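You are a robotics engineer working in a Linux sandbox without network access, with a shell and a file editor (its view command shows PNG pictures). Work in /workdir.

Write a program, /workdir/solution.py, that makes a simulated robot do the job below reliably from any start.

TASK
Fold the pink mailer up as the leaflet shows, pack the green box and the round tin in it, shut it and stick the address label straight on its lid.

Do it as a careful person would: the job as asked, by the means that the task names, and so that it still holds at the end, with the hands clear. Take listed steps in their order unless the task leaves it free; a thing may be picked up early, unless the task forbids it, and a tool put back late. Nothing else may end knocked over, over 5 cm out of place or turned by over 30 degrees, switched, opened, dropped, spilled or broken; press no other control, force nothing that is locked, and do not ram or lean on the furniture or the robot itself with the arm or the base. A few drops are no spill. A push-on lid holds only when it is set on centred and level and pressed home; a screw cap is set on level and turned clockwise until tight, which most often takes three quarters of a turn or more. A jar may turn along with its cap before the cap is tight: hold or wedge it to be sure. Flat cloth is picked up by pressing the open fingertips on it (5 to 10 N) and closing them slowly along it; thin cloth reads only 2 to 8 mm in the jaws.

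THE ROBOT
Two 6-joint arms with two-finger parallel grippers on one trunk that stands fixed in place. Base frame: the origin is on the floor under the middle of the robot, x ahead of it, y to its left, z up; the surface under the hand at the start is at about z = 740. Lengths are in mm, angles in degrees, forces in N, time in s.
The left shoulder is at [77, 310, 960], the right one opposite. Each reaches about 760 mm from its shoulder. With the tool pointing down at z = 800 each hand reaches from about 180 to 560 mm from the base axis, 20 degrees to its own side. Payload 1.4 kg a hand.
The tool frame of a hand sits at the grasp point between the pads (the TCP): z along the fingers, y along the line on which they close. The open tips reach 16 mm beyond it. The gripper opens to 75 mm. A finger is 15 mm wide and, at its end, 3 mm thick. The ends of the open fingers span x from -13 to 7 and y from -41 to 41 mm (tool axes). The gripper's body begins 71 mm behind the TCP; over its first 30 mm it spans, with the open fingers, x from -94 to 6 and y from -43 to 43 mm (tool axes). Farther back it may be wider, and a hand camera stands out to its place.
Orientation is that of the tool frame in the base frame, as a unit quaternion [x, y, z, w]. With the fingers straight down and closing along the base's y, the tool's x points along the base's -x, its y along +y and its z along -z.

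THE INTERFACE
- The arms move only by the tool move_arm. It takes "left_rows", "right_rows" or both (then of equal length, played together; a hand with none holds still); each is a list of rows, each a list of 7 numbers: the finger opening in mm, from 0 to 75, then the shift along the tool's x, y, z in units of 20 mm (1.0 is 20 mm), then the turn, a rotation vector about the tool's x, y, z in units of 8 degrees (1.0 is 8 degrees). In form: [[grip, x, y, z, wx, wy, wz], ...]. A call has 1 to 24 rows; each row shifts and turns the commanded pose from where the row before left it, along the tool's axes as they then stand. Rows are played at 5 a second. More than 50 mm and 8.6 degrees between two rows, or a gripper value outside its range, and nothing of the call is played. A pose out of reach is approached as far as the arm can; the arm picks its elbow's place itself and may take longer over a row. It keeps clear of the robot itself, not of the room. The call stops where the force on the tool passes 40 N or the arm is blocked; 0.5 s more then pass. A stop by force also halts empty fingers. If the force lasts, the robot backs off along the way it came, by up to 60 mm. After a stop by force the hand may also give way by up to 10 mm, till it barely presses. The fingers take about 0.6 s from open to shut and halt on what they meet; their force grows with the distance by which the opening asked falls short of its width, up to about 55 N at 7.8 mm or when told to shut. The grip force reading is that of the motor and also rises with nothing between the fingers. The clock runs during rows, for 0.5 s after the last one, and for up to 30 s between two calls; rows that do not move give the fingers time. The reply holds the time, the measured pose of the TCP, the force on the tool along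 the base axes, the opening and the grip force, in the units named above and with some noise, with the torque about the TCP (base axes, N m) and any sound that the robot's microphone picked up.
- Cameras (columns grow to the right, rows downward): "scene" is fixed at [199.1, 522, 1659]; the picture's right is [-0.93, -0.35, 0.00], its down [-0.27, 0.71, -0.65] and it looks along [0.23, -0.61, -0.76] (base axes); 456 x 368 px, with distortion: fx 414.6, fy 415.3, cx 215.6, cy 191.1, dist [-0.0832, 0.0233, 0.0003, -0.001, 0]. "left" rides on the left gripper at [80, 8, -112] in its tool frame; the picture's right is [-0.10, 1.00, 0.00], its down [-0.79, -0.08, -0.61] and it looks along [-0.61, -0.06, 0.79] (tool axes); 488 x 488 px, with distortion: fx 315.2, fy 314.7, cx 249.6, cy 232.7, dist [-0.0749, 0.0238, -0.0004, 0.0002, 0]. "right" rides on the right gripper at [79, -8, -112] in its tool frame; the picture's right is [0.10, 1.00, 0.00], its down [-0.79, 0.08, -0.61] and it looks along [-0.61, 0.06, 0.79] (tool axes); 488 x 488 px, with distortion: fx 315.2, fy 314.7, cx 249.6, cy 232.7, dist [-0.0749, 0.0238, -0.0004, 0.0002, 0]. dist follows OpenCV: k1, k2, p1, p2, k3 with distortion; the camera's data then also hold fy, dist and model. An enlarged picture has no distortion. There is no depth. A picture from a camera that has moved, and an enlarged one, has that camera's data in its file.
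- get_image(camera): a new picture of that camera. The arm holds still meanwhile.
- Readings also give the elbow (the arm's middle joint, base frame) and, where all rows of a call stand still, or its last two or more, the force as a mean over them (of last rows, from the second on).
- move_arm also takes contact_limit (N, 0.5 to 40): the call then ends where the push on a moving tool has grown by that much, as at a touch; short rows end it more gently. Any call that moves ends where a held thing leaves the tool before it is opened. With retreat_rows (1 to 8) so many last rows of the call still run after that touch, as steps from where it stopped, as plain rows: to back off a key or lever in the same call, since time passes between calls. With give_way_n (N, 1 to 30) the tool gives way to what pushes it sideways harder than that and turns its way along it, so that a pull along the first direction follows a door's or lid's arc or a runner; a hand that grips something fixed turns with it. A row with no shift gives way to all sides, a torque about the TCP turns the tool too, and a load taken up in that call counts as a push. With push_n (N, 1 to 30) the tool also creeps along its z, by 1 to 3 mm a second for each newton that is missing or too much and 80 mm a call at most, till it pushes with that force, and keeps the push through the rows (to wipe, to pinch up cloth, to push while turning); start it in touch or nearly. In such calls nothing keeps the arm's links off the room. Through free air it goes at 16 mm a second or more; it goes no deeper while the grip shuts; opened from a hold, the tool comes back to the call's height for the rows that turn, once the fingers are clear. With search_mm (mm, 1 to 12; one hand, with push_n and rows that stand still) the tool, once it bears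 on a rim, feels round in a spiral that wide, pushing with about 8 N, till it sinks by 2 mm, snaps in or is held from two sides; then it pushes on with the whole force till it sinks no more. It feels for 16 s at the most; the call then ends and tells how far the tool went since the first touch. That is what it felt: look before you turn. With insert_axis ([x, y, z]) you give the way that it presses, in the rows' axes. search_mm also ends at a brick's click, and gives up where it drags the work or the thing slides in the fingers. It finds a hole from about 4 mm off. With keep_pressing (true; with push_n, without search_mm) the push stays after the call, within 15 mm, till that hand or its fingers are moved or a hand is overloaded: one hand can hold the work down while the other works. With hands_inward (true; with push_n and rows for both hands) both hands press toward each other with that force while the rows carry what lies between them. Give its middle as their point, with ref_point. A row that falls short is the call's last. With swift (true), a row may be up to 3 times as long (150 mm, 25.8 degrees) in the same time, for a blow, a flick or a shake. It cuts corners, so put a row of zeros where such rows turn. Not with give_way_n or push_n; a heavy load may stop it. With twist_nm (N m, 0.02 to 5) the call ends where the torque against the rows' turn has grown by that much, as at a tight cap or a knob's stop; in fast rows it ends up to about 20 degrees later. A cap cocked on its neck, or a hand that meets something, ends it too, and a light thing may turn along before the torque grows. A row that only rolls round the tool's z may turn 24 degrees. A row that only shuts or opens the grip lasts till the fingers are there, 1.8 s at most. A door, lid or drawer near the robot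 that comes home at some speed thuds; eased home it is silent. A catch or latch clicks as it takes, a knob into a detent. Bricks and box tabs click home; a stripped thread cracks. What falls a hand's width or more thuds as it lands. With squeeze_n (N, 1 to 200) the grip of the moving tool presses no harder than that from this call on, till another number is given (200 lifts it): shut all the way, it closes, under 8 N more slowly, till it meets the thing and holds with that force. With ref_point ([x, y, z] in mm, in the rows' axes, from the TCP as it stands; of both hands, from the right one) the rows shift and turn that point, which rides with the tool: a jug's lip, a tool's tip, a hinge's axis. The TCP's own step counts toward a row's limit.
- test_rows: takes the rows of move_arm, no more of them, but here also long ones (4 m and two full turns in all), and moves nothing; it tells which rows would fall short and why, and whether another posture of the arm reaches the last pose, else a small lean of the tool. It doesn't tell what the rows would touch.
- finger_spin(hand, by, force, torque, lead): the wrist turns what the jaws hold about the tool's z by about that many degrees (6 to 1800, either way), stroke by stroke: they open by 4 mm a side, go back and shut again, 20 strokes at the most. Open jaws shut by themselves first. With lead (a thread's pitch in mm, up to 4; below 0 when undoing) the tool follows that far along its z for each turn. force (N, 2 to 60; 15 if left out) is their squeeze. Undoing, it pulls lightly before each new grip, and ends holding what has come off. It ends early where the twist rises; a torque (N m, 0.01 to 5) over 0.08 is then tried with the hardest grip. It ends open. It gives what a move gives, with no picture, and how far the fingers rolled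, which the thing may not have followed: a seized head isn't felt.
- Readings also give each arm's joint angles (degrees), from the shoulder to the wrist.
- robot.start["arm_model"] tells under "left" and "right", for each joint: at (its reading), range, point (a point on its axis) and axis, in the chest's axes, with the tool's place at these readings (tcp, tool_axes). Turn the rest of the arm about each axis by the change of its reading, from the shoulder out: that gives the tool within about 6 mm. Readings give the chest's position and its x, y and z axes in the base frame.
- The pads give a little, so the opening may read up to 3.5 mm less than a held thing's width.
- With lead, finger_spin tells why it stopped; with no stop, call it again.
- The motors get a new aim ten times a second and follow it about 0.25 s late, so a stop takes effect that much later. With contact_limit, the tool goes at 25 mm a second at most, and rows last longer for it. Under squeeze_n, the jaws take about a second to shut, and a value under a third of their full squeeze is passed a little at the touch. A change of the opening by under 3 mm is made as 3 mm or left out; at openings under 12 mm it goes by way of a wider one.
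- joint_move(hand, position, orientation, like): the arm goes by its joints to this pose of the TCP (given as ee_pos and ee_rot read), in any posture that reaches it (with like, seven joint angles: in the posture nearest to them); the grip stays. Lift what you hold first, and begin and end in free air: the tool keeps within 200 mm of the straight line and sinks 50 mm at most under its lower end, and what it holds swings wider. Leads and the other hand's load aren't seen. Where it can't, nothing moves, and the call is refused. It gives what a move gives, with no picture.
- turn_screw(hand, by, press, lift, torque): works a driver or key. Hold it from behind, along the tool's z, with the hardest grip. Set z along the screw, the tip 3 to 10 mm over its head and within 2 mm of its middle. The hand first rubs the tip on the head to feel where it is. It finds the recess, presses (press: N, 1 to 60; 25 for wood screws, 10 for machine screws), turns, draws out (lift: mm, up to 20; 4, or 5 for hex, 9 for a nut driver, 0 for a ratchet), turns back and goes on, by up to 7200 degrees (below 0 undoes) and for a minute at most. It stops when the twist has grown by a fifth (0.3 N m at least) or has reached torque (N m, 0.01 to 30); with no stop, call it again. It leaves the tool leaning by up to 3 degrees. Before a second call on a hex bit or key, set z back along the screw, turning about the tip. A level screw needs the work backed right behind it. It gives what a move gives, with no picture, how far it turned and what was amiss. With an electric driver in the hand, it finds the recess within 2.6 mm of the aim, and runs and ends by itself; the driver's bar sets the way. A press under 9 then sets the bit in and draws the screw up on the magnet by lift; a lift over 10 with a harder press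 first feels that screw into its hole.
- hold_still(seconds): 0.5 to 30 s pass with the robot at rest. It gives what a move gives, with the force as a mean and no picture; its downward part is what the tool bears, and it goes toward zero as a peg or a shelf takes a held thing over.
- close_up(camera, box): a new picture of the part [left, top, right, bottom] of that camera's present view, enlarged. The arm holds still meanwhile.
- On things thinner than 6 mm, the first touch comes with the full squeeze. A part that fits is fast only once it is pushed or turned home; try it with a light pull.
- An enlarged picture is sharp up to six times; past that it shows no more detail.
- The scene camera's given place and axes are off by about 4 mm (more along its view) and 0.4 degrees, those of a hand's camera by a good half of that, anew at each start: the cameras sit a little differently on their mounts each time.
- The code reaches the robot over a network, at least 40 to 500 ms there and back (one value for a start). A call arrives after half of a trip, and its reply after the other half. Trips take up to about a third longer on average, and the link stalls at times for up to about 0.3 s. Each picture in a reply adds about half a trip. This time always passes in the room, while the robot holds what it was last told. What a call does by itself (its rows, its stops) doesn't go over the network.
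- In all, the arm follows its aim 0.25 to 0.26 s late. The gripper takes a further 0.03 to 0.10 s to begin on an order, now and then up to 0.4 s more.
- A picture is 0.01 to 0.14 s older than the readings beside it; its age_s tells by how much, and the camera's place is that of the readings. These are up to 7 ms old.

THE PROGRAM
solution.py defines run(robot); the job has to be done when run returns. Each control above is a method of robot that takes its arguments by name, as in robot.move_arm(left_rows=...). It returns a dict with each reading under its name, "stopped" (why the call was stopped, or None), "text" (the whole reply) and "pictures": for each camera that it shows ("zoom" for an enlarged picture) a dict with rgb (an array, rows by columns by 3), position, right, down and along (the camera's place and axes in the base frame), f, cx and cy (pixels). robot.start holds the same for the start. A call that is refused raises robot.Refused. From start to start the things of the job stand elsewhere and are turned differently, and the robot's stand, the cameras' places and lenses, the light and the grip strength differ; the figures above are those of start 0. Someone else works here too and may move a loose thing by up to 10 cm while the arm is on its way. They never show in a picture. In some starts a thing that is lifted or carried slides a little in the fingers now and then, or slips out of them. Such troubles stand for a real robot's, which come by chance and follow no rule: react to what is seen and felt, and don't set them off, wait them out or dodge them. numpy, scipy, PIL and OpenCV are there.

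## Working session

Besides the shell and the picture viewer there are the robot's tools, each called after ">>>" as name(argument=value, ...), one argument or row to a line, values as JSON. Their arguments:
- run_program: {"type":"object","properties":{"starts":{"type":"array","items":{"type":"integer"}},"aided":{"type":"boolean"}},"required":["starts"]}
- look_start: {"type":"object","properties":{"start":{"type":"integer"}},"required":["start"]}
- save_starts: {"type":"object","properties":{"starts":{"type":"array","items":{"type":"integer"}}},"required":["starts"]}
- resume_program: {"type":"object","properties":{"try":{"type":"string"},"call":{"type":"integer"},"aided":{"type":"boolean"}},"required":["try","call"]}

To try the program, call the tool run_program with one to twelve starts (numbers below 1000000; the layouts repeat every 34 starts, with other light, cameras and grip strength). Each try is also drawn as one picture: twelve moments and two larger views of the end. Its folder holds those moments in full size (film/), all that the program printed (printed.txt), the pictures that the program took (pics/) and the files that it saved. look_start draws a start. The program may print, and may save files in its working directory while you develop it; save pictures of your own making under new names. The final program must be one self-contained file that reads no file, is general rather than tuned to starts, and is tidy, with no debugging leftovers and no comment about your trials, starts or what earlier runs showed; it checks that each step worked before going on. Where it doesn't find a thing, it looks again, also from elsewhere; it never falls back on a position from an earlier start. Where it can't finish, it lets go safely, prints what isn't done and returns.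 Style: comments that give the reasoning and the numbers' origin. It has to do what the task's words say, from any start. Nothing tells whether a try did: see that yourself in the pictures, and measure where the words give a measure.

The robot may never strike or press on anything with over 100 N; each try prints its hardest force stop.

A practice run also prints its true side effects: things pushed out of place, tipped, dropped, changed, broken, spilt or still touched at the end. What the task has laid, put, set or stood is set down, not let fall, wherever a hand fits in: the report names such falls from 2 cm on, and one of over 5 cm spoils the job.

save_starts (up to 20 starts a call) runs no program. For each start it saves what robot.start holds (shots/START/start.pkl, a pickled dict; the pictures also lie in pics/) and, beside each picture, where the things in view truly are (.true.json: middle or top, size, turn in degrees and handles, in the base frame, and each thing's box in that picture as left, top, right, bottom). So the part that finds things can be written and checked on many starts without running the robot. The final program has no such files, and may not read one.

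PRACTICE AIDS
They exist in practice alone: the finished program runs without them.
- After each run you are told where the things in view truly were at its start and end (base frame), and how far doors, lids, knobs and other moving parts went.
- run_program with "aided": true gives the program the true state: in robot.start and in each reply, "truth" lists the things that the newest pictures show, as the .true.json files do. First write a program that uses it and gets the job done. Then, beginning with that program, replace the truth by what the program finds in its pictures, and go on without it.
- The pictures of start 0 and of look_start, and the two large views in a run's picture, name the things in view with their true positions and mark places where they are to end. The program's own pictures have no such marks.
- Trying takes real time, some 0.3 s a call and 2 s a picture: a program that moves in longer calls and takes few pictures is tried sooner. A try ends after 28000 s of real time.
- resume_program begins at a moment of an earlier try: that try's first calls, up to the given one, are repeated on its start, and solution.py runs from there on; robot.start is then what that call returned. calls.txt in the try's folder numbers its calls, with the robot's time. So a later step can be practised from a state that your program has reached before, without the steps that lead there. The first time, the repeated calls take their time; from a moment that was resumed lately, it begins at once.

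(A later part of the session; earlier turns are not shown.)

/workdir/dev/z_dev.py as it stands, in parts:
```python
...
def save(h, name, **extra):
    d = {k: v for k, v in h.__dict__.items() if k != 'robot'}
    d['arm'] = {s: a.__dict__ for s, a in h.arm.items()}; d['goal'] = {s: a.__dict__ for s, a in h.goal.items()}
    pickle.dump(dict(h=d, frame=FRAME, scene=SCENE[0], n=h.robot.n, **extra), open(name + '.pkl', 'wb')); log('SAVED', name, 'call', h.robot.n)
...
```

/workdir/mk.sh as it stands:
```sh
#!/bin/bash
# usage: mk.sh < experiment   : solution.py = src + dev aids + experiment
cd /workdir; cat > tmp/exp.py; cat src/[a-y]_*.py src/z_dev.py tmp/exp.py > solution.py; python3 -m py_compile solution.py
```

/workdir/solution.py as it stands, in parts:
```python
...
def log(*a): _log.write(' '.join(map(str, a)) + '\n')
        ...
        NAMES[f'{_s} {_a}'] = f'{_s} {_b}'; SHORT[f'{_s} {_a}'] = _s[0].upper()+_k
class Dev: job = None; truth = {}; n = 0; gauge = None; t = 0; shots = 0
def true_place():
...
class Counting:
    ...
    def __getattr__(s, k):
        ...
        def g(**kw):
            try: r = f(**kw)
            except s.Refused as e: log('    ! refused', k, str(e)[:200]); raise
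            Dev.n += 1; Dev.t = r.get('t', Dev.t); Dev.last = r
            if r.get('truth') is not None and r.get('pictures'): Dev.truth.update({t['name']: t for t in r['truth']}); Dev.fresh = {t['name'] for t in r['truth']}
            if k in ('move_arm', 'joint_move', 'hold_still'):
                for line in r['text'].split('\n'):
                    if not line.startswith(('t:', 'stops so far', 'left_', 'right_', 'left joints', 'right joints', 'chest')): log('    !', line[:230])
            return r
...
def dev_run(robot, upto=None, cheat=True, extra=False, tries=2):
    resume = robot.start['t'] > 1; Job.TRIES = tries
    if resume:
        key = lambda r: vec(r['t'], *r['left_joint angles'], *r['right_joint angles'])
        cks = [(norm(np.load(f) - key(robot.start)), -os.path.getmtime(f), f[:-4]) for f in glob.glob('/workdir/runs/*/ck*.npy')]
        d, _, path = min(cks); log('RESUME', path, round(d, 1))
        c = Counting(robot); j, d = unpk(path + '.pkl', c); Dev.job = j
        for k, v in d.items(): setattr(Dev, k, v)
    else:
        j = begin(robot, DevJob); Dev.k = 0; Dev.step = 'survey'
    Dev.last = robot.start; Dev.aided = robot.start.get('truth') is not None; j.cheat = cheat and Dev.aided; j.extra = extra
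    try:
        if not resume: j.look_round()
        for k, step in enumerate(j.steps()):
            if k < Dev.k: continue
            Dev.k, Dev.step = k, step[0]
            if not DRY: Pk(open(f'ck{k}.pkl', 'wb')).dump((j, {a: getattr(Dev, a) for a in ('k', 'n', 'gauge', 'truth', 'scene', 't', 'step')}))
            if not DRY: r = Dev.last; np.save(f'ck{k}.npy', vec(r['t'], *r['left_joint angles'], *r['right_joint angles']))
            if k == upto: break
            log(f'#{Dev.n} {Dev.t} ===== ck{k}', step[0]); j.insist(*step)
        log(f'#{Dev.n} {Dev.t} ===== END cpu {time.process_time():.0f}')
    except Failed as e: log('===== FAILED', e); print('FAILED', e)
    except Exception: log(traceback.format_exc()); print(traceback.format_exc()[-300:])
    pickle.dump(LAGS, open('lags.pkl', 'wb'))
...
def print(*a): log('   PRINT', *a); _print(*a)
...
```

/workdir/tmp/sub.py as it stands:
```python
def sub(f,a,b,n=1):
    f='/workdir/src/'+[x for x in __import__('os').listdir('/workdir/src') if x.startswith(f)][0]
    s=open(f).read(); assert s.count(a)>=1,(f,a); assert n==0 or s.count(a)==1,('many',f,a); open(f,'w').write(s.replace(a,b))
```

>>> run_program(
  starts=[39,48,62,43,51,56,60,65],
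  aided=true,
)

```text
start 39: the program ran to its end; ended at 66 s after 57 calls; force stops 0; side effects: none; picture: runs/080_start39/film.png
truly, at the start (base frame, mm): pink mailer middle [338.0, -79.0, 741.0], turned -88.0 degrees; green box middle [502.0, 187.0, 749.0], turned -137.0 degrees; pink mailer inside top [342.0, -79.0, 743.0], turned -88.0 degrees; round tin middle [325.0, 218.0, 748.0], turned -100.0 degrees; address label middle [443.0, -295.0, 815.0], turned -103.0 degrees; pink mailer left inner wall middle [331.0, 102.0, 741.0], turned to 0.0 degrees (shut 90.0, open 0.0); pink mailer left wall top middle [332.0, 70.0, 741.0], turned to 0.0 degrees (shut 90.0, open 0.0); pink mailer front wall middle [255.0, -82.0, 741.0], turned to 0.0 degrees (shut 90.0, open 0.0); pink mailer right outer wall middle [342.0, -197.0, 741.0], turned to -0.0 degrees (shut 90.0, open 0.0); pink mailer right front ear middle [260.0, -191.0, 741.0], turned to -0.0 degrees (shut 90.0, open 0.0); pink mailer left outer wall middle [333.0, 38.0, 741.0], turned to -0.0 degrees (shut 90.0, open 0.0); pink mailer right wall top middle [343.0, -229.0, 741.0], turned to 0.0 degrees (shut 90.0, open 0.0); pink mailer back wall middle [421.0, -76.0, 741.0], turned to -0.0 degrees (shut 90.0, open 0.0); pink mailer right back ear middle [423.0, -185.0, 741.0], turned to 0.0 degrees (shut 90.0, open 0.0); pink mailer left front ear middle [252.0, 26.0, 741.0], turned to -0.0 degrees (shut 90.0, open 0.0); pink mailer right inner wall middle [344.0, -261.0, 741.0], turned to 0.0 degrees (shut 90.0, open 0.0)
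truly, at the end (base frame, mm): pink mailer middle [338.0, -79.0, 741.0], turned -88.0 degrees; green box middle [502.0, 187.0, 749.0], turned -137.0 degrees; pink mailer inside top [342.0, -79.0, 743.0], turned -88.0 degrees; round tin middle [325.0, 218.0, 748.0], turned -100.0 degrees; address label middle [443.0, -295.0, 815.0], turned -103.0 degrees; earth block middle [430.0, 358.0, 760.0], turned -90.0 degrees; pink mailer right inner wall middle [344.0, -261.0, 741.0], turned to 0.0 degrees (shut 90.0, open 0.0); label feeder middle [485.0, -305.0, 777.0], turned -103.0 degrees; blue lead middle [315.0, 428.0, 743.0]; pink mailer right wall top middle [343.0, -229.0, 741.0], turned to 0.0 degrees (shut 90.0, open 0.0); stylus stand middle [430.0, 460.0, 797.0], turned -90.0 degrees; pink mailer right outer wall middle [342.0, -197.0, 741.0], turned to -0.0 degrees (shut 90.0, open 0.0); green lead middle [235.0, 428.0, 743.0]; pink mailer right front ear middle [260.0, -191.0, 741.0], turned to -0.0 degrees (shut 90.0, open 0.0); pink mailer right back ear middle [423.0, -185.0, 741.0], turned to 0.0 degrees (shut 90.0, open 0.0); pink mailer left inner wall middle [331.0, 102.0, 741.0], turned to 0.0 degrees (shut 90.0, open 0.0)
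truly, parts that move: pink mailer left inner wall turns from 90 (shut) to 0 (open) degrees: 0 at the start, 0 to 0 on the way, 0 at the end; pink mailer left wall top turns from 90 (shut) to 0 (open) degrees: 0 at the start, 0 to 0 on the way, 0 at the end; pink mailer front wall turns from 90 (shut) to 0 (open) degrees: 0 at the start, 0 to 0 on the way, 0 at the end; pink mailer right outer wall turns from 90 (shut) to 0 (open) degrees: -0 at the start, -0 to -0 on the way, -0 at the end; pink mailer right front ear turns from 90 (shut) to 0 (open) degrees: -0 at the start, -0 to -0 on the way, -0 at the end; pink mailer left outer wall turns from 90 (shut) to 0 (open) degrees: -0 at the start, -0 to -0 on the way, -0 at the end; pink mailer right wall top turns from 90 (shut) to 0 (open) degrees: 0 at the start, 0 to 0 on the way, 0 at the end; pink mailer back wall turns from 90 (shut) to 0 (open) degrees: -0 at the start, -0 to -0 on the way, -0 at the end
Traceback (most recent call last):
  File "solution.py", line 2009, in dev_run
    if not DRY: r = Dev.last; np.save(f'ck{k}.npy', vec(r['t'], *r['left_joint angles'], *r['right_joint angles']))
                                                        ~^^^^^
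KeyError: 't'

start 48: the program ran to its end; ended at 63 s after 57 calls; force stops 0; side effects: none; picture: runs/080_start48/film.png
truly, at the start (base frame, mm): pink mailer middle [321.0, -39.0, 741.0], turned -86.0 degrees; green box middle [361.0, 203.0, 749.0], turned -12.0 degrees; pink mailer inside top [325.0, -39.0, 743.0], turned -86.0 degrees; round tin middle [466.0, 218.0, 748.0], turned 32.0 degrees; address label middle [453.0, -302.0, 815.0], turned -99.0 degrees; pink mailer left inner wall middle [307.0, 142.0, 741.0], turned to 0.0 degrees (shut 90.0, open 0.0); pink mailer left wall top middle [309.0, 110.0, 741.0], turned to 0.0 degrees (shut 90.0, open 0.0); pink mailer left outer wall middle [312.0, 78.0, 741.0], turned to -0.0 degrees (shut 90.0, open 0.0); pink mailer left back ear middle [394.0, 75.0, 741.0], turned to 0.0 degrees (shut 90.0, open 0.0); pink mailer front wall middle [238.0, -45.0, 741.0], turned to 0.0 degrees (shut 90.0, open 0.0); pink mailer right front ear middle [248.0, -154.0, 741.0], turned to -0.0 degrees (shut 90.0, open 0.0); pink mailer left front ear middle [231.0, 63.0, 741.0], turned to -0.0 degrees (shut 90.0, open 0.0); pink mailer left lid wing middle [478.0, 71.0, 741.0], turned to 0.0 degrees (shut 90.0, open 0.0); pink mailer right outer wall middle [330.0, -156.0, 741.0], turned to -0.0 degrees (shut 90.0, open 0.0); pink mailer right wall top middle [332.0, -189.0, 741.0], turned to 0.0 degrees (shut 90.0, open 0.0); earth block middle [480.0, 358.0, 760.0], turned -90.0 degrees
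truly, at the end (base frame, mm): pink mailer middle [321.0, -39.0, 741.0], turned -86.0 degrees; green box middle [361.0, 203.0, 749.0], turned -12.0 degrees; pink mailer inside top [325.0, -39.0, 743.0], turned -86.0 degrees; round tin middle [466.0, 218.0, 748.0], turned 32.0 degrees; address label middle [453.0, -302.0, 815.0], turned -99.0 degrees; green lead middle [285.0, 428.0, 743.0]; blue lead middle [365.0, 428.0, 743.0]; pink mailer right inner wall middle [335.0, -220.0, 741.0], turned to 0.0 degrees (shut 90.0, open 0.0); label feeder middle [496.0, -309.0, 777.0], turned -99.0 degrees; earth block middle [480.0, 358.0, 760.0], turned -90.0 degrees; pink mailer right wall top middle [332.0, -189.0, 741.0], turned to 0.0 degrees (shut 90.0, open 0.0); pink mailer right outer wall middle [330.0, -156.0, 741.0], turned to -0.0 degrees (shut 90.0, open 0.0); stylus stand middle [480.0, 460.0, 797.0], turned -90.0 degrees; pink mailer right front ear middle [248.0, -154.0, 741.0], turned to -0.0 degrees (shut 90.0, open 0.0); pink mailer left inner wall middle [307.0, 142.0, 741.0], turned to 0.0 degrees (shut 90.0, open 0.0); pink mailer right back ear middle [410.0, -141.0, 741.0], turned to 0.0 degrees (shut 90.0, open 0.0)
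truly, parts that move: pink mailer left inner wall turns from 90 (shut) to 0 (open) degrees: 0 at the start, 0 to 0 on the way, 0 at the end; pink mailer left wall top turns from 90 (shut) to 0 (open) degrees: 0 at the start, 0 to 0 on the way, 0 at the end; pink mailer left outer wall turns from 90 (shut) to 0 (open) degrees: -0 at the start, -0 to -0 on the way, -0 at the end; pink mailer left back ear turns from 90 (shut) to 0 (open) degrees: 0 at the start, 0 to 0 on the way, 0 at the end; pink mailer front wall turns from 90 (shut) to 0 (open) degrees: 0 at the start, 0 to 0 on the way, 0 at the end; pink mailer right front ear turns from 90 (shut) to 0 (open) degrees: -0 at the start, -0 to -0 on the way, -0 at the end; pink mailer left front ear turns from 90 (shut) to 0 (open) degrees: -0 at the start, -0 to -0 on the way, -0 at the end; pink mailer left lid wing turns from 90 (shut) to 0 (open) degrees: 0 at the start, 0 to 0 on the way, 0 at the end
Traceback (most recent call last):
  File "solution.py", line 2009, in dev_run
    if not DRY: r = Dev.last; np.save(f'ck{k}.npy', vec(r['t'], *r['left_joint angles'], *r['right_joint angles']))
                                                        ~^^^^^
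KeyError: 't'

start 62: the program ran to its end; ended at 78 s after 57 calls; force stops 0; side effects: none; picture: runs/080_start62/film.png
truly, at the start (base frame, mm): pink mailer middle [358.0, -22.0, 741.0], turned -59.0 degrees; green box middle [560.0, 218.0, 749.0], turned 161.0 degrees; pink mailer inside top [362.0, -20.0, 743.0], turned -59.0 degrees; round tin middle [510.0, 322.0, 748.0], turned -63.0 degrees; address label middle [539.0, -182.0, 815.0], turned -86.0 degrees; pink mailer front wall middle [287.0, -64.0, 741.0], turned to 0.0 degrees (shut 90.0, open 0.0); pink mailer right front ear middle [344.0, -157.0, 741.0], turned to -0.0 degrees (shut 90.0, open 0.0); pink mailer right outer wall middle [419.0, -122.0, 741.0], turned to -0.0 degrees (shut 90.0, open 0.0); pink mailer right wall top middle [435.0, -150.0, 741.0], turned to 0.0 degrees (shut 90.0, open 0.0); pink mailer left front ear middle [232.0, 29.0, 741.0], turned to -0.0 degrees (shut 90.0, open 0.0); green lead middle [285.0, 528.0, 743.0]; pink mailer back wall middle [429.0, 21.0, 741.0], turned to -0.0 degrees (shut 90.0, open 0.0); pink mailer right inner wall middle [452.0, -177.0, 741.0], turned to 0.0 degrees (shut 90.0, open 0.0); pink mailer right back ear middle [484.0, -73.0, 741.0], turned to 0.0 degrees (shut 90.0, open 0.0); pink mailer left outer wall middle [298.0, 79.0, 741.0], turned to -0.0 degrees (shut 90.0, open 0.0); blue lead middle [365.0, 528.0, 743.0]
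truly, at the end (base frame, mm): pink mailer middle [358.0, -22.0, 741.0], turned -59.0 degrees; green box middle [560.0, 218.0, 749.0], turned 161.0 degrees; pink mailer inside top [362.0, -20.0, 743.0], turned -59.0 degrees; round tin middle [510.0, 322.0, 748.0], turned -63.0 degrees; address label middle [539.0, -182.0, 815.0], turned -86.0 degrees; earth block middle [480.0, 458.0, 760.0], turned -90.0 degrees; pink mailer right front ear middle [344.0, -157.0, 741.0], turned to -0.0 degrees (shut 90.0, open 0.0); pink mailer right inner wall middle [452.0, -177.0, 741.0], turned to 0.0 degrees (shut 90.0, open 0.0); blue lead middle [365.0, 528.0, 743.0]; pink mailer left inner wall middle [265.0, 134.0, 741.0], turned to 0.0 degrees (shut 90.0, open 0.0); pink mailer left lid wing middle [449.0, 147.0, 741.0], turned to 0.0 degrees (shut 90.0, open 0.0); green lead middle [285.0, 528.0, 743.0]; pink mailer left back ear middle [372.0, 113.0, 741.0], turned to 0.0 degrees (shut 90.0, open 0.0); pink mailer right wall top middle [435.0, -150.0, 741.0], turned to 0.0 degrees (shut 90.0, open 0.0); pink mailer left wall top middle [281.0, 107.0, 741.0], turned to 0.0 degrees (shut 90.0, open 0.0); pink mailer right outer wall middle [419.0, -122.0, 741.0], turned to -0.0 degrees (shut 90.0, open 0.0)
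truly, parts that move: pink mailer front wall turns from 90 (shut) to 0 (open) degrees: 0 at the start, 0 to 0 on the way, 0 at the end; pink mailer right front ear turns from 90 (shut) to 0 (open) degrees: -0 at the start, -0 to -0 on the way, -0 at the end; pink mailer right outer wall turns from 90 (shut) to 0 (open) degrees: -0 at the start, -0 to -0 on the way, -0 at the end; pink mailer right wall top turns from 90 (shut) to 0 (open) degrees: 0 at the start, 0 to 0 on the way, 0 at the end; pink mailer left front ear turns from 90 (shut) to 0 (open) degrees: -0 at the start, -0 to -0 on the way, -0 at the end; pink mailer back wall turns from 90 (shut) to 0 (open) degrees: -0 at the start, -0 to -0 on the way, -0 at the end; pink mailer right inner wall turns from 90 (shut) to 0 (open) degrees: 0 at the start, 0 to 0 on the way, 0 at the end; pink mailer right back ear turns from 90 (shut) to 0 (open) degrees: 0 at the start, 0 to 0 on the way, 0 at the end
Traceback (most recent call last):
  File "solution.py", line 2009, in dev_run
    if not DRY: r = Dev.last; np.save(f'ck{k}.npy', vec(r['t'], *r['left_joint angles'], *r['right_joint angles']))
                                                        ~^^^^^
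KeyError: 't'

start 43: the program ran to its end; ended at 86 s after 57 calls; force stops 0; side effects: none; picture: runs/080_start43/film.png
truly, at the start (base frame, mm): pink mailer middle [269.0, 58.0, 741.0], turned -79.0 degrees; green box middle [513.0, 304.0, 749.0], turned -47.0 degrees; pink mailer inside top [273.0, 58.0, 743.0], turned -79.0 degrees; round tin middle [415.0, 272.0, 748.0], turned 115.0 degrees; address label middle [431.0, -188.0, 815.0], turned -107.0 degrees; pink mailer right outer wall middle [292.0, -58.0, 741.0], turned to -0.0 degrees (shut 90.0, open 0.0); pink mailer right wall top middle [298.0, -89.0, 741.0], turned to 0.0 degrees (shut 90.0, open 0.0); pink mailer right front ear middle [210.0, -65.0, 741.0], turned to -0.0 degrees (shut 90.0, open 0.0); pink mailer right inner wall middle [304.0, -120.0, 741.0], turned to 0.0 degrees (shut 90.0, open 0.0); pink mailer right back ear middle [370.0, -33.0, 741.0], turned to 0.0 degrees (shut 90.0, open 0.0); pink mailer front wall middle [188.0, 42.0, 741.0], turned to 0.0 degrees (shut 90.0, open 0.0); pink mailer left inner wall middle [234.0, 236.0, 741.0], turned to 0.0 degrees (shut 90.0, open 0.0); pink mailer left wall top middle [240.0, 205.0, 741.0], turned to 0.0 degrees (shut 90.0, open 0.0); pink mailer left back ear middle [328.0, 180.0, 741.0], turned to 0.0 degrees (shut 90.0, open 0.0); pink mailer back wall middle [350.0, 74.0, 741.0], turned to -0.0 degrees (shut 90.0, open 0.0); pink mailer left outer wall middle [246.0, 173.0, 741.0], turned to -0.0 degrees (shut 90.0, open 0.0)
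truly, at the end (base frame, mm): pink mailer middle [269.0, 58.0, 741.0], turned -79.0 degrees; green box middle [513.0, 304.0, 749.0], turned -47.0 degrees; pink mailer inside top [273.0, 58.0, 743.0], turned -79.0 degrees; round tin middle [415.0, 272.0, 748.0], turned 115.0 degrees; address label middle [431.0, -188.0, 815.0], turned -107.0 degrees; earth block middle [380.0, 458.0, 760.0], turned -90.0 degrees; pink mailer left inner wall middle [234.0, 236.0, 741.0], turned to 0.0 degrees (shut 90.0, open 0.0); pink mailer left wall top middle [240.0, 205.0, 741.0], turned to 0.0 degrees (shut 90.0, open 0.0); pink mailer left back ear middle [328.0, 180.0, 741.0], turned to 0.0 degrees (shut 90.0, open 0.0); label feeder middle [472.0, -201.0, 777.0], turned -107.0 degrees; pink mailer left outer wall middle [246.0, 173.0, 741.0], turned to -0.0 degrees (shut 90.0, open 0.0); pink mailer left lid wing middle [412.0, 186.0, 741.0], turned to 0.0 degrees (shut 90.0, open 0.0); blue lead middle [265.0, 528.0, 743.0]; pink mailer right inner wall middle [304.0, -120.0, 741.0], turned to 0.0 degrees (shut 90.0, open 0.0); stylus stand middle [380.0, 560.0, 797.0], turned -90.0 degrees; pink mailer left front ear middle [168.0, 148.0, 741.0], turned to -0.0 degrees (shut 90.0, open 0.0)
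truly, parts that move: pink mailer right outer wall turns from 90 (shut) to 0 (open) degrees: -0 at the start, -0 to -0 on the way, -0 at the end; pink mailer right wall top turns from 90 (shut) to 0 (open) degrees: 0 at the start, 0 to 0 on the way, 0 at the end; pink mailer right front ear turns from 90 (shut) to 0 (open) degrees: -0 at the start, -0 to -0 on the way, -0 at the end; pink mailer right inner wall turns from 90 (shut) to 0 (open) degrees: 0 at the start, 0 to 0 on the way, 0 at the end; pink mailer right back ear turns from 90 (shut) to 0 (open) degrees: 0 at the start, 0 to 0 on the way, 0 at the end; pink mailer front wall turns from 90 (shut) to 0 (open) degrees: 0 at the start, 0 to 0 on the way, 0 at the end; pink mailer left inner wall turns from 90 (shut) to 0 (open) degrees: 0 at the start, 0 to 0 on the way, 0 at the end; pink mailer left wall top turns from 90 (shut) to 0 (open) degrees: 0 at the start, 0 to 0 on the way, 0 at the end
Traceback (most recent call last):
  File "solution.py", line 2009, in dev_run
    if not DRY: r = Dev.last; np.save(f'ck{k}.npy', vec(r['t'], *r['left_joint angles'], *r['right_joint angles']))
                                                        ~^^^^^
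KeyError: 't'

start 51: the program ran to its end; ended at 57 s after 57 calls; force stops 0; side effects: none; picture: runs/080_start51/film.png
truly, at the start (base frame, mm): pink mailer middle [341.0, 26.0, 741.0], turned -110.0 degrees; green box middle [685.0, 157.0, 749.0], turned 10.0 degrees; pink mailer inside top [345.0, 25.0, 743.0], turned -110.0 degrees; round tin middle [513.0, 249.0, 748.0], turned -44.0 degrees; address label middle [522.0, -231.0, 815.0], turned -89.0 degrees; pink mailer right outer wall middle [301.0, -84.0, 741.0], turned to -0.0 degrees (shut 90.0, open 0.0); pink mailer right wall top middle [290.0, -115.0, 741.0], turned to 0.0 degrees (shut 90.0, open 0.0); pink mailer right back ear middle [381.0, -104.0, 741.0], turned to 0.0 degrees (shut 90.0, open 0.0); pink mailer right inner wall middle [279.0, -145.0, 741.0], turned to 0.0 degrees (shut 90.0, open 0.0); pink mailer right front ear middle [227.0, -48.0, 741.0], turned to -0.0 degrees (shut 90.0, open 0.0); pink mailer back wall middle [419.0, -2.0, 741.0], turned to -0.0 degrees (shut 90.0, open 0.0); pink mailer front wall middle [264.0, 54.0, 741.0], turned to 0.0 degrees (shut 90.0, open 0.0); pink mailer right lid wing middle [463.0, -123.0, 741.0], turned to 0.0 degrees (shut 90.0, open 0.0); pink mailer lid middle [496.0, -30.0, 741.0], turned to -0.0 degrees (shut 90.0, open 0.0); pink mailer left front ear middle [302.0, 156.0, 741.0], turned to -0.0 degrees (shut 90.0, open 0.0); pink mailer left outer wall middle [381.0, 137.0, 741.0], turned to -0.0 degrees (shut 90.0, open 0.0)
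truly, at the end (base frame, mm): pink mailer middle [341.0, 26.0, 741.0], turned -110.0 degrees; green box middle [685.0, 157.0, 749.0], turned 10.0 degrees; pink mailer inside top [345.0, 25.0, 743.0], turned -110.0 degrees; round tin middle [513.0, 249.0, 748.0], turned -44.0 degrees; address label middle [522.0, -231.0, 815.0], turned -89.0 degrees; green lead middle [285.0, 478.0, 743.0]; blue lead middle [365.0, 478.0, 743.0]; earth block middle [480.0, 408.0, 760.0], turned -90.0 degrees; pink mailer left inner wall middle [403.0, 197.0, 741.0], turned to 0.0 degrees (shut 90.0, open 0.0); pink mailer left front ear middle [302.0, 156.0, 741.0], turned to -0.0 degrees (shut 90.0, open 0.0); pink mailer left wall top middle [392.0, 167.0, 741.0], turned to 0.0 degrees (shut 90.0, open 0.0); pink mailer right inner wall middle [279.0, -145.0, 741.0], turned to 0.0 degrees (shut 90.0, open 0.0); pink mailer left outer wall middle [381.0, 137.0, 741.0], turned to -0.0 degrees (shut 90.0, open 0.0); pink mailer right wall top middle [290.0, -115.0, 741.0], turned to 0.0 degrees (shut 90.0, open 0.0); stylus stand middle [480.0, 510.0, 797.0], turned -90.0 degrees; pink mailer right back ear middle [381.0, -104.0, 741.0], turned to 0.0 degrees (shut 90.0, open 0.0)
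truly, parts that move: pink mailer right outer wall turns from 90 (shut) to 0 (open) degrees: -0 at the start, -0 to -0 on the way, -0 at the end; pink mailer right wall top turns from 90 (shut) to 0 (open) degrees: 0 at the start, 0 to 0 on the way, 0 at the end; pink mailer right back ear turns from 90 (shut) to 0 (open) degrees: 0 at the start, 0 to 0 on the way, 0 at the end; pink mailer right inner wall turns from 90 (shut) to 0 (open) degrees: 0 at the start, 0 to 0 on the way, 0 at the end; pink mailer right front ear turns from 90 (shut) to 0 (open) degrees: -0 at the start, -0 to -0 on the way, -0 at the end; pink mailer back wall turns from 90 (shut) to 0 (open) degrees: -0 at the start, -0 to -0 on the way, -0 at the end; pink mailer front wall turns from 90 (shut) to 0 (open) degrees: 0 at the start, 0 to 0 on the way, 0 at the end; pink mailer right lid wing turns from 90 (shut) to 0 (open) degrees: 0 at the start, 0 to 0 on the way, 0 at the end
Traceback (most recent call last):
  File "solution.py", line 2009, in dev_run
    if not DRY: r = Dev.last; np.save(f'ck{k}.npy', vec(r['t'], *r['left_joint angles'], *r['right_joint angles']))
                                                        ~^^^^^
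KeyError: 't'

start 56: the program ran to its end; ended at 55 s after 57 calls; force stops 0; side effects: none; picture: runs/080_start56/film.png
truly, at the start (base frame, mm): pink mailer middle [263.0, 41.0, 741.0], turned -98.0 degrees; green box middle [448.0, 240.0, 749.0], turned -8.0 degrees; pink mailer inside top [267.0, 40.0, 743.0], turned -98.0 degrees; round tin middle [383.0, 351.0, 748.0], turned 43.0 degrees; address label middle [470.0, -242.0, 815.0], turned -93.0 degrees; pink mailer right outer wall middle [247.0, -76.0, 741.0], turned to -0.0 degrees (shut 90.0, open 0.0); pink mailer right back ear middle [329.0, -78.0, 741.0], turned to 0.0 degrees (shut 90.0, open 0.0); pink mailer left inner wall middle [288.0, 221.0, 741.0], turned to 0.0 degrees (shut 90.0, open 0.0); pink mailer right wall top middle [242.0, -108.0, 741.0], turned to 0.0 degrees (shut 90.0, open 0.0); pink mailer left wall top middle [284.0, 189.0, 741.0], turned to 0.0 degrees (shut 90.0, open 0.0); pink mailer back wall middle [345.0, 29.0, 741.0], turned to -0.0 degrees (shut 90.0, open 0.0); pink mailer right front ear middle [167.0, -55.0, 741.0], turned to -0.0 degrees (shut 90.0, open 0.0); pink mailer right inner wall middle [238.0, -139.0, 741.0], turned to 0.0 degrees (shut 90.0, open 0.0); pink mailer left back ear middle [359.0, 137.0, 741.0], turned to 0.0 degrees (shut 90.0, open 0.0); pink mailer left outer wall middle [279.0, 157.0, 741.0], turned to -0.0 degrees (shut 90.0, open 0.0); pink mailer front wall middle [181.0, 52.0, 741.0], turned to 0.0 degrees (shut 90.0, open 0.0)
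truly, at the end (base frame, mm): pink mailer middle [263.0, 41.0, 741.0], turned -98.0 degrees; green box middle [448.0, 240.0, 749.0], turned -8.0 degrees; pink mailer inside top [267.0, 40.0, 743.0], turned -98.0 degrees; round tin middle [383.0, 351.0, 748.0], turned 43.0 degrees; address label middle [470.0, -242.0, 815.0], turned -93.0 degrees; pink mailer left inner wall middle [288.0, 221.0, 741.0], turned to 0.0 degrees (shut 90.0, open 0.0); earth block middle [430.0, 458.0, 760.0], turned -90.0 degrees; pink mailer left wall top middle [284.0, 189.0, 741.0], turned to 0.0 degrees (shut 90.0, open 0.0); label feeder middle [513.0, -244.0, 777.0], turned -93.0 degrees; pink mailer left outer wall middle [279.0, 157.0, 741.0], turned to -0.0 degrees (shut 90.0, open 0.0); pink mailer left back ear middle [359.0, 137.0, 741.0], turned to 0.0 degrees (shut 90.0, open 0.0); blue lead middle [315.0, 528.0, 743.0]; pink mailer right inner wall middle [238.0, -139.0, 741.0], turned to 0.0 degrees (shut 90.0, open 0.0); pink mailer left front ear middle [197.0, 160.0, 741.0], turned to -0.0 degrees (shut 90.0, open 0.0); green lead middle [235.0, 528.0, 743.0]; stylus stand middle [430.0, 560.0, 797.0], turned -90.0 degrees
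truly, parts that move: pink mailer right outer wall turns from 90 (shut) to 0 (open) degrees: -0 at the start, -0 to -0 on the way, -0 at the end; pink mailer right back ear turns from 90 (shut) to 0 (open) degrees: 0 at the start, 0 to 0 on the way, 0 at the end; pink mailer left inner wall turns from 90 (shut) to 0 (open) degrees: 0 at the start, 0 to 0 on the way, 0 at the end; pink mailer right wall top turns from 90 (shut) to 0 (open) degrees: 0 at the start, 0 to 0 on the way, 0 at the end; pink mailer left wall top turns from 90 (shut) to 0 (open) degrees: 0 at the start, 0 to 0 on the way, 0 at the end; pink mailer back wall turns from 90 (shut) to 0 (open) degrees: -0 at the start, -0 to -0 on the way, -0 at the end; pink mailer right front ear turns from 90 (shut) to 0 (open) degrees: -0 at the start, -0 to -0 on the way, -0 at the end; pink mailer right inner wall turns from 90 (shut) to 0 (open) degrees: 0 at the start, 0 to 0 on the way, 0 at the end
Traceback (most recent call last):
  File "solution.py", line 2009, in dev_run
    if not DRY: r = Dev.last; np.save(f'ck{k}.npy', vec(r['t'], *r['left_joint angles'], *r['right_joint angles']))
                                                        ~^^^^^
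KeyError: 't'

start 60: the program ran to its end; ended at 64 s after 57 calls; force stops 0; side effects: none; picture: runs/080_start60/film.png
truly, at the start (base frame, mm): pink mailer middle [415.0, 54.0, 741.0], turned -52.0 degrees; green box middle [658.0, 354.0, 749.0], turned 125.0 degrees; pink mailer inside top [418.0, 56.0, 743.0], turned -52.0 degrees; round tin middle [374.0, 332.0, 748.0], turned 124.0 degrees; address label middle [570.0, -231.0, 815.0], turned -69.0 degrees; pink mailer left inner wall middle [304.0, 197.0, 741.0], turned to 0.0 degrees (shut 90.0, open 0.0); pink mailer left wall top middle [323.0, 172.0, 741.0], turned to 0.0 degrees (shut 90.0, open 0.0); pink mailer left outer wall middle [343.0, 147.0, 741.0], turned to -0.0 degrees (shut 90.0, open 0.0); pink mailer front wall middle [350.0, 3.0, 741.0], turned to 0.0 degrees (shut 90.0, open 0.0); pink mailer left front ear middle [284.0, 90.0, 741.0], turned to -0.0 degrees (shut 90.0, open 0.0); pink mailer left back ear middle [413.0, 190.0, 741.0], turned to 0.0 degrees (shut 90.0, open 0.0); pink mailer right front ear middle [417.0, -82.0, 741.0], turned to -0.0 degrees (shut 90.0, open 0.0); pink mailer left lid wing middle [485.0, 233.0, 741.0], turned to 0.0 degrees (shut 90.0, open 0.0); pink mailer right outer wall middle [487.0, -39.0, 741.0], turned to -0.0 degrees (shut 90.0, open 0.0); pink mailer back wall middle [481.0, 105.0, 741.0], turned to -0.0 degrees (shut 90.0, open 0.0); pink mailer right wall top middle [507.0, -65.0, 741.0], turned to 0.0 degrees (shut 90.0, open 0.0)
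truly, at the end (base frame, mm): pink mailer middle [415.0, 54.0, 741.0], turned -52.0 degrees; green box middle [658.0, 354.0, 749.0], turned 125.0 degrees; pink mailer inside top [418.0, 56.0, 743.0], turned -52.0 degrees; round tin middle [374.0, 332.0, 748.0], turned 124.0 degrees; address label middle [570.0, -231.0, 815.0], turned -69.0 degrees; pink mailer left inner wall middle [304.0, 197.0, 741.0], turned to 0.0 degrees (shut 90.0, open 0.0); pink mailer left wall top middle [323.0, 172.0, 741.0], turned to 0.0 degrees (shut 90.0, open 0.0); pink mailer left back ear middle [413.0, 190.0, 741.0], turned to 0.0 degrees (shut 90.0, open 0.0); pink mailer left outer wall middle [343.0, 147.0, 741.0], turned to -0.0 degrees (shut 90.0, open 0.0); pink mailer left lid wing middle [485.0, 233.0, 741.0], turned to 0.0 degrees (shut 90.0, open 0.0); green lead middle [335.0, 528.0, 743.0]; blue lead middle [415.0, 528.0, 743.0]; earth block middle [530.0, 458.0, 760.0], turned -90.0 degrees; pink mailer left front ear middle [284.0, 90.0, 741.0], turned to -0.0 degrees (shut 90.0, open 0.0); pink mailer right front ear middle [417.0, -82.0, 741.0], turned to -0.0 degrees (shut 90.0, open 0.0); pink mailer back wall middle [481.0, 105.0, 741.0], turned to -0.0 degrees (shut 90.0, open 0.0)
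truly, parts that move: pink mailer left inner wall turns from 90 (shut) to 0 (open) degrees: 0 at the start, 0 to 0 on the way, 0 at the end; pink mailer left wall top turns from 90 (shut) to 0 (open) degrees: 0 at the start, 0 to 0 on the way, 0 at the end; pink mailer left outer wall turns from 90 (shut) to 0 (open) degrees: -0 at the start, -0 to -0 on the way, -0 at the end; pink mailer front wall turns from 90 (shut) to 0 (open) degrees: 0 at the start, 0 to 0 on the way, 0 at the end; pink mailer left front ear turns from 90 (shut) to 0 (open) degrees: -0 at the start, -0 to -0 on the way, -0 at the end; pink mailer left back ear turns from 90 (shut) to 0 (open) degrees: 0 at the start, 0 to 0 on the way, 0 at the end; pink mailer right front ear turns from 90 (shut) to 0 (open) degrees: -0 at the start, -0 to -0 on the way, -0 at the end; pink mailer left lid wing turns from 90 (shut) to 0 (open) degrees: 0 at the start, 0 to 0 on the way, 0 at the end
Traceback (most recent call last):
  File "solution.py", line 2009, in dev_run
    if not DRY: r = Dev.last; np.save(f'ck{k}.npy', vec(r['t'], *r['left_joint angles'], *r['right_joint angles']))
                                                        ~^^^^^
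KeyError: 't'

start 65: the program ran to its end; ended at 72 s after 57 calls; force stops 0; side effects: none; picture: runs/080_start65/film.png
truly, at the start (base frame, mm): pink mailer middle [222.0, 97.0, 741.0], turned -88.0 degrees; green box middle [359.0, 336.0, 749.0], turned 109.0 degrees; pink mailer inside top [226.0, 97.0, 743.0], turned -88.0 degrees; round tin middle [505.0, 323.0, 748.0], turned -96.0 degrees; address label middle [429.0, -215.0, 815.0], turned -70.0 degrees; pink mailer right outer wall middle [226.0, -20.0, 741.0], turned to -0.0 degrees (shut 90.0, open 0.0); pink mailer right back ear middle [307.0, -8.0, 741.0], turned to 0.0 degrees (shut 90.0, open 0.0); pink mailer right wall top middle [227.0, -52.0, 741.0], turned to 0.0 degrees (shut 90.0, open 0.0); pink mailer right inner wall middle [228.0, -84.0, 741.0], turned to 0.0 degrees (shut 90.0, open 0.0); pink mailer right front ear middle [144.0, -14.0, 741.0], turned to -0.0 degrees (shut 90.0, open 0.0); pink mailer back wall middle [305.0, 100.0, 741.0], turned to -0.0 degrees (shut 90.0, open 0.0); pink mailer right lid wing middle [390.0, 5.0, 741.0], turned to 0.0 degrees (shut 90.0, open 0.0); pink mailer front wall middle [139.0, 94.0, 741.0], turned to 0.0 degrees (shut 90.0, open 0.0); pink mailer lid middle [386.0, 103.0, 741.0], turned to -0.0 degrees (shut 90.0, open 0.0); pink mailer left back ear middle [299.0, 209.0, 741.0], turned to 0.0 degrees (shut 90.0, open 0.0); pink mailer left lid wing middle [383.0, 201.0, 741.0], turned to 0.0 degrees (shut 90.0, open 0.0)
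truly, at the end (base frame, mm): pink mailer middle [222.0, 97.0, 741.0], turned -88.0 degrees; green box middle [359.0, 336.0, 749.0], turned 109.0 degrees; pink mailer inside top [226.0, 97.0, 743.0], turned -88.0 degrees; round tin middle [505.0, 323.0, 748.0], turned -96.0 degrees; address label middle [429.0, -215.0, 815.0], turned -70.0 degrees; pink mailer left back ear middle [299.0, 209.0, 741.0], turned to 0.0 degrees (shut 90.0, open 0.0); earth block middle [380.0, 458.0, 760.0], turned -90.0 degrees; pink mailer left inner wall middle [215.0, 279.0, 741.0], turned to 0.0 degrees (shut 90.0, open 0.0); pink mailer left lid wing middle [383.0, 201.0, 741.0], turned to 0.0 degrees (shut 90.0, open 0.0); pink mailer left wall top middle [216.0, 247.0, 741.0], turned to 0.0 degrees (shut 90.0, open 0.0); pink mailer left outer wall middle [217.0, 215.0, 741.0], turned to -0.0 degrees (shut 90.0, open 0.0); label feeder middle [470.0, -200.0, 777.0], turned -70.0 degrees; blue lead middle [265.0, 528.0, 743.0]; stylus stand middle [380.0, 560.0, 797.0], turned -90.0 degrees; pink mailer back wall middle [305.0, 100.0, 741.0], turned to -0.0 degrees (shut 90.0, open 0.0); pink mailer lid middle [386.0, 103.0, 741.0], turned to -0.0 degrees (shut 90.0, open 0.0)
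truly, parts that move: pink mailer right outer wall turns from 90 (shut) to 0 (open) degrees: -0 at the start, -0 to -0 on the way, -0 at the end; pink mailer right back ear turns from 90 (shut) to 0 (open) degrees: 0 at the start, 0 to 0 on the way, 0 at the end; pink mailer right wall top turns from 90 (shut) to 0 (open) degrees: 0 at the start, 0 to 0 on the way, 0 at the end; pink mailer right inner wall turns from 90 (shut) to 0 (open) degrees: 0 at the start, 0 to 0 on the way, 0 at the end; pink mailer right front ear turns from 90 (shut) to 0 (open) degrees: -0 at the start, -0 to -0 on the way, -0 at the end; pink mailer back wall turns from 90 (shut) to 0 (open) degrees: -0 at the start, -0 to -0 on the way, -0 at the end; pink mailer right lid wing turns from 90 (shut) to 0 (open) degrees: 0 at the start, 0 to 0 on the way, 0 at the end; pink mailer front wall turns from 90 (shut) to 0 (open) degrees: 0 at the start, 0 to 0 on the way, 0 at the end
Traceback (most recent call last):
  File "solution.py", line 2009, in dev_run
    if not DRY: r = Dev.last; np.save(f'ck{k}.npy', vec(r['t'], *r['left_joint angles'], *r['right_joint angles']))
                                                        ~^^^^^
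KeyError: 't'
```

```bash
cd /workdir; cat > tmp/e.py <<'EOF'
exec(open('tmp/sub.py').read())
sub('z','''; Dev.last = r
''','''
            if 't' in r: Dev.moved = Dev.n
''')
sub('z','''r = Dev.last; np.save''','''r = j.hands.reply; np.save''')
sub('z','''    Dev.last = robot.start; Dev.aided = robot.start.get('truth') is not None;''','''    Dev.aided = robot.start.get('truth') is not None;''')
sub('z','''class Dev: job = None;''','''class Dev: moved = 0; job = None;''')
sub('z','''log(f'#{Dev.n} {Dev.t} ===== ck{k}', step[0])''','''log(f'#{Dev.n} {Dev.t} ===== ck{k} @{Dev.moved}', step[0])''')
sub('z','''        log(f'#{Dev.n} {Dev.t} ===== END cpu''','''        log(f'#{Dev.n} {Dev.t} ===== END @{Dev.moved} cpu''')
sub('z','''        for k, v in d.items(): setattr(Dev, k, v)
''','''        for k, v in d.items(): setattr(Dev, k, v)
        Dev.n = Dev.moved = d.get('moved', Dev.n - 1)
''')
sub('z',"""'t', 'step')""","""'t', 'step', 'moved')""")
EOF
python3 tmp/e.py; echo "def run(robot): dev_run(robot, upto=2, extra=True, tries=1)" | ./mk.sh; tail -3 runs/080_start39/calls.txt; cat > tmp/t.py <<'EOF'
import runpy,glob,os,numpy as np
os.chdir('/tmp'); G=runpy.run_path('/workdir/solution.py')['run'].__globals__
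for f in glob.glob('/workdir/runs/080*/ck0.pkl'):
    j,d=G['unpk'](f,None); r=j.hands.reply; np.save(f[:-4]+'.npy',np.r_[r['t'],r['left_joint angles'],r['right_joint angles']]); print(f,r['t'],d['n'],j.hands.trim['left'],j.hands.trim['right'])
EOF
python3 tmp/t.py; tail -5 runs/080_start39/log.txt | cut -c1-200
```

```text
55 64.0 s get_image
56 65.4 s move_arm
57 65.6 s get_image
/workdir/runs/080_start51/ck0.pkl 56.9 57 [ 0.1  0.2  0.5 -0.4  0.1  0.2] [-0.2 -0.2 -0.1  0.  -0.  -0.1]
/workdir/runs/080_start65/ck0.pkl 71.3 57 [-0.3  0.2  0.2 -0.2 -0.  -0.3] [ 0.2 -0.1  0.2 -0.   0.1  0.3]
/workdir/runs/080_start48/ck0.pkl 62.9 57 [-0.2  0.2 -0.4  0.2 -0.1 -0.2] [-0.1 -0.   0.2 -0.1 -0.  -0.1]
/workdir/runs/080_start39/ck0.pkl 65.4 57 [ 0.2 -0.2  0.3  0.1  0.   0.1] [ 0.2 -0.   0.1 -0.   0.   0.3]
/workdir/runs/080_start62/ck0.pkl 77.3 57 [0.2 0.  0.  0.  0.1 0.1] [ 0.1 -0.2  0.3 -0.5  0.2  0.1]
/workdir/runs/080_start43/ck0.pkl 85.1 57 [ 0.3 -0.   0.3 -0.1  0.1  0.3] [-0.  -0.   0.   0.3 -0.  -0.1]
/workdir/runs/080_start56/ck0.pkl 54.8 57 [ 0.   0.2  0.1 -0.1  0.   0.1] [-0.1 -0.1  0.2  0.1 -0.1 -0.1]
/workdir/runs/080_start60/ck0.pkl 63.4 57 [-0.2  0.  -0.   0.  -0.1 -0. ] [-0.   0.1 -0.   0.  -0.  -0. ]
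  File "solution.py", line 2009, in dev_run
    if not DRY: r = Dev.last; np.save(f'ck{k}.npy', vec(r['t'], *r['left_joint angles'], *r['right_joint angles']))
                                                        ~^^^^^
KeyError: 't'
```

>>> resume_program(
  try="080_start39",
  call=56,
  aided=true,
)

```text
start 39: the program ran to its end; ended at 189 s after 62 calls; force stops 0; side effects: none; picture: runs/081_start39/film.png
truly, at the start (base frame, mm): pink mailer middle [338.0, -79.0, 741.0], turned -88.0 degrees; green box middle [502.0, 187.0, 749.0], turned -137.0 degrees; pink mailer inside top [342.0, -79.0, 743.0], turned -88.0 degrees; round tin middle [325.0, 218.0, 748.0], turned -100.0 degrees; address label middle [443.0, -295.0, 815.0], turned -103.0 degrees; pink mailer left inner wall middle [331.0, 102.0, 741.0], turned to 0.0 degrees (shut 90.0, open 0.0); pink mailer left wall top middle [332.0, 70.0, 741.0], turned to 0.0 degrees (shut 90.0, open 0.0); pink mailer front wall middle [255.0, -82.0, 741.0], turned to 0.0 degrees (shut 90.0, open 0.0); pink mailer right outer wall middle [342.0, -197.0, 741.0], turned to -0.0 degrees (shut 90.0, open 0.0); pink mailer right front ear middle [260.0, -191.0, 741.0], turned to -0.0 degrees (shut 90.0, open 0.0); pink mailer left outer wall middle [333.0, 38.0, 741.0], turned to -0.0 degrees (shut 90.0, open 0.0); pink mailer right wall top middle [343.0, -229.0, 741.0], turned to 0.0 degrees (shut 90.0, open 0.0); pink mailer back wall middle [421.0, -76.0, 741.0], turned to -0.0 degrees (shut 90.0, open 0.0); pink mailer right back ear middle [423.0, -185.0, 741.0], turned to 0.0 degrees (shut 90.0, open 0.0); pink mailer left front ear middle [252.0, 26.0, 741.0], turned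 to -0.0 degrees (shut 90.0, open 0.0); pink mailer right inner wall middle [344.0, -261.0, 741.0], turned to 0.0 degrees (shut 90.0, open 0.0)
truly, at the end (base frame, mm): pink mailer middle [338.0, -78.0, 742.0], turned -88.0 degrees; green box middle [502.0, 187.0, 749.0], turned -137.0 degrees; pink mailer inside top [342.0, -78.0, 743.0], turned -88.0 degrees; address label middle [443.0, -295.0, 815.0], turned -103.0 degrees; pink mailer right inner wall middle [344.0, -260.0, 742.0], turned to -0.0 degrees (shut 90.0, open 0.0); pink mailer right wall top middle [343.0, -228.0, 742.0], turned to -0.0 degrees (shut 90.0, open 0.0); pink mailer right front ear middle [260.0, -190.0, 742.0], turned to 0.0 degrees (shut 90.0, open 0.0); pink mailer right outer wall middle [342.0, -196.0, 742.0], turned to 0.1 degrees (shut 90.0, open 0.0); label feeder middle [485.0, -305.0, 777.0], turned -103.0 degrees; pink mailer left front ear middle [253.0, 28.0, 742.0], turned to 0.0 degrees (shut 90.0, open 0.0); pink mailer left outer wall middle [334.0, 39.0, 742.0], turned to 0.0 degrees (shut 90.0, open 0.0); pink mailer left wall top middle [333.0, 71.0, 742.0], turned to 0.3 degrees (shut 90.0, open 0.0); pink mailer left inner wall middle [332.0, 103.0, 742.0], turned to -0.0 degrees (shut 90.0, open 0.0); pink mailer right back ear middle [423.0, -184.0, 742.0], turned to 0.0 degrees (shut 90.0, open 0.0); pink mailer front wall middle [256.0, -81.0, 742.0], turned to 0.0 degrees (shut 90.0, open 0.0); pink mailer left back ear middle [416.0, 33.0, 742.0], turned to 0.0 degrees (shut 90.0, open 0.0)
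truly, parts that move: pink mailer left inner wall turns from 90 (shut) to 0 (open) degrees: 0 at the start, 0 to 0 on the way, -0 at the end; pink mailer left wall top turns from 90 (shut) to 0 (open) degrees: 0 at the start, 0 to 0.3 on the way, 0.3 at the end; pink mailer front wall turns from 90 (shut) to 0 (open) degrees: 0 at the start, 0 to 0 on the way, 0 at the end; pink mailer right outer wall turns from 90 (shut) to 0 (open) degrees: -0 at the start, -0 to 0.1 on the way, 0.1 at the end; pink mailer right front ear turns from 90 (shut) to 0 (open) degrees: -0 at the start, -0 to -0 on the way, 0 at the end; pink mailer left outer wall turns from 90 (shut) to 0 (open) degrees: -0 at the start, -0 to -0 on the way, 0 at the end; pink mailer right wall top turns from 90 (shut) to 0 (open) degrees: 0 at the start, 0 to 0 on the way, -0 at the end; pink mailer back wall turns from 90 (shut) to 0 (open) degrees: -0 at the start, -0 to 0.3 on the way, 0.2 at the end
raising the back wall: the back crease will not start
FAILED raising the back wall
```

>>> resume_program(
  try="080_start48",
  call=56,
  aided=true,
)

```text
start 48: the program ran to its end; ended at 189 s after 64 calls; force stops 0; side effects: none; picture: runs/082_start48/film.png
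truly, at the start (base frame, mm): pink mailer middle [321.0, -39.0, 741.0], turned -86.0 degrees; green box middle [361.0, 203.0, 749.0], turned -12.0 degrees; pink mailer inside top [325.0, -39.0, 743.0], turned -86.0 degrees; round tin middle [466.0, 218.0, 748.0], turned 32.0 degrees; address label middle [453.0, -302.0, 815.0], turned -99.0 degrees; pink mailer left inner wall middle [307.0, 142.0, 741.0], turned to 0.0 degrees (shut 90.0, open 0.0); pink mailer left wall top middle [309.0, 110.0, 741.0], turned to 0.0 degrees (shut 90.0, open 0.0); pink mailer left outer wall middle [312.0, 78.0, 741.0], turned to -0.0 degrees (shut 90.0, open 0.0); pink mailer left back ear middle [394.0, 75.0, 741.0], turned to 0.0 degrees (shut 90.0, open 0.0); pink mailer front wall middle [238.0, -45.0, 741.0], turned to 0.0 degrees (shut 90.0, open 0.0); pink mailer right front ear middle [248.0, -154.0, 741.0], turned to -0.0 degrees (shut 90.0, open 0.0); pink mailer left front ear middle [231.0, 63.0, 741.0], turned to -0.0 degrees (shut 90.0, open 0.0); pink mailer left lid wing middle [478.0, 71.0, 741.0], turned to 0.0 degrees (shut 90.0, open 0.0); pink mailer right outer wall middle [330.0, -156.0, 741.0], turned to -0.0 degrees (shut 90.0, open 0.0); pink mailer right wall top middle [332.0, -189.0, 741.0], turned to 0.0 degrees (shut 90.0, open 0.0); earth block middle [480.0, 358.0, 760.0], turned -90.0 degrees
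truly, at the end (base frame, mm): pink mailer middle [338.0, -44.0, 742.0], turned -88.0 degrees; green box middle [361.0, 203.0, 749.0], turned -12.0 degrees; pink mailer inside top [342.0, -44.0, 743.0], turned -88.0 degrees; round tin middle [466.0, 218.0, 748.0], turned 32.0 degrees; address label middle [453.0, -302.0, 815.0], turned -99.0 degrees; pink mailer right inner wall middle [345.0, -226.0, 742.0], turned to -0.0 degrees (shut 90.0, open 0.0); pink mailer right wall top middle [344.0, -194.0, 742.0], turned to -0.0 degrees (shut 90.0, open 0.0); pink mailer right front ear middle [261.0, -156.0, 742.0], turned to 0.1 degrees (shut 90.0, open 0.0); pink mailer right outer wall middle [343.0, -162.0, 742.0], turned to 0.1 degrees (shut 90.0, open 0.0); label feeder middle [496.0, -309.0, 777.0], turned -99.0 degrees; pink mailer left front ear middle [252.0, 61.0, 742.0], turned to 0.0 degrees (shut 90.0, open 0.0); pink mailer left outer wall middle [333.0, 73.0, 742.0], turned to 0.0 degrees (shut 90.0, open 0.0); pink mailer left wall top middle [332.0, 106.0, 742.0], turned to 0.3 degrees (shut 90.0, open 0.0); pink mailer left inner wall middle [330.0, 137.0, 742.0], turned to -0.0 degrees (shut 90.0, open 0.0); pink mailer right back ear middle [424.0, -149.0, 742.0], turned to 0.1 degrees (shut 90.0, open 0.0); pink mailer front wall middle [255.0, -48.0, 742.0], turned to 0.0 degrees (shut 90.0, open 0.0)
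truly, parts that move: pink mailer left inner wall turns from 90 (shut) to 0 (open) degrees: 0 at the start, 0 to 0 on the way, -0 at the end; pink mailer left wall top turns from 90 (shut) to 0 (open) degrees: 0 at the start, 0 to 0.3 on the way, 0.3 at the end; pink mailer left outer wall turns from 90 (shut) to 0 (open) degrees: -0 at the start, -0 to -0 on the way, 0 at the end; pink mailer left back ear turns from 90 (shut) to 0 (open) degrees: 0 at the start, 0 to 0.2 on the way, 0.2 at the end; pink mailer front wall turns from 90 (shut) to 0 (open) degrees: 0 at the start, 0 to 0 on the way, 0 at the end; pink mailer right front ear turns from 90 (shut) to 0 (open) degrees: -0 at the start, -0 to 0.1 on the way, 0.1 at the end; pink mailer left front ear turns from 90 (shut) to 0 (open) degrees: -0 at the start, -0 to -0 on the way, 0 at the end; pink mailer left lid wing turns from 90 (shut) to 0 (open) degrees: 0 at the start, 0 to 0.1 on the way, 0.1 at the end
raising the back wall: the back crease will not start
FAILED raising the back wall
```

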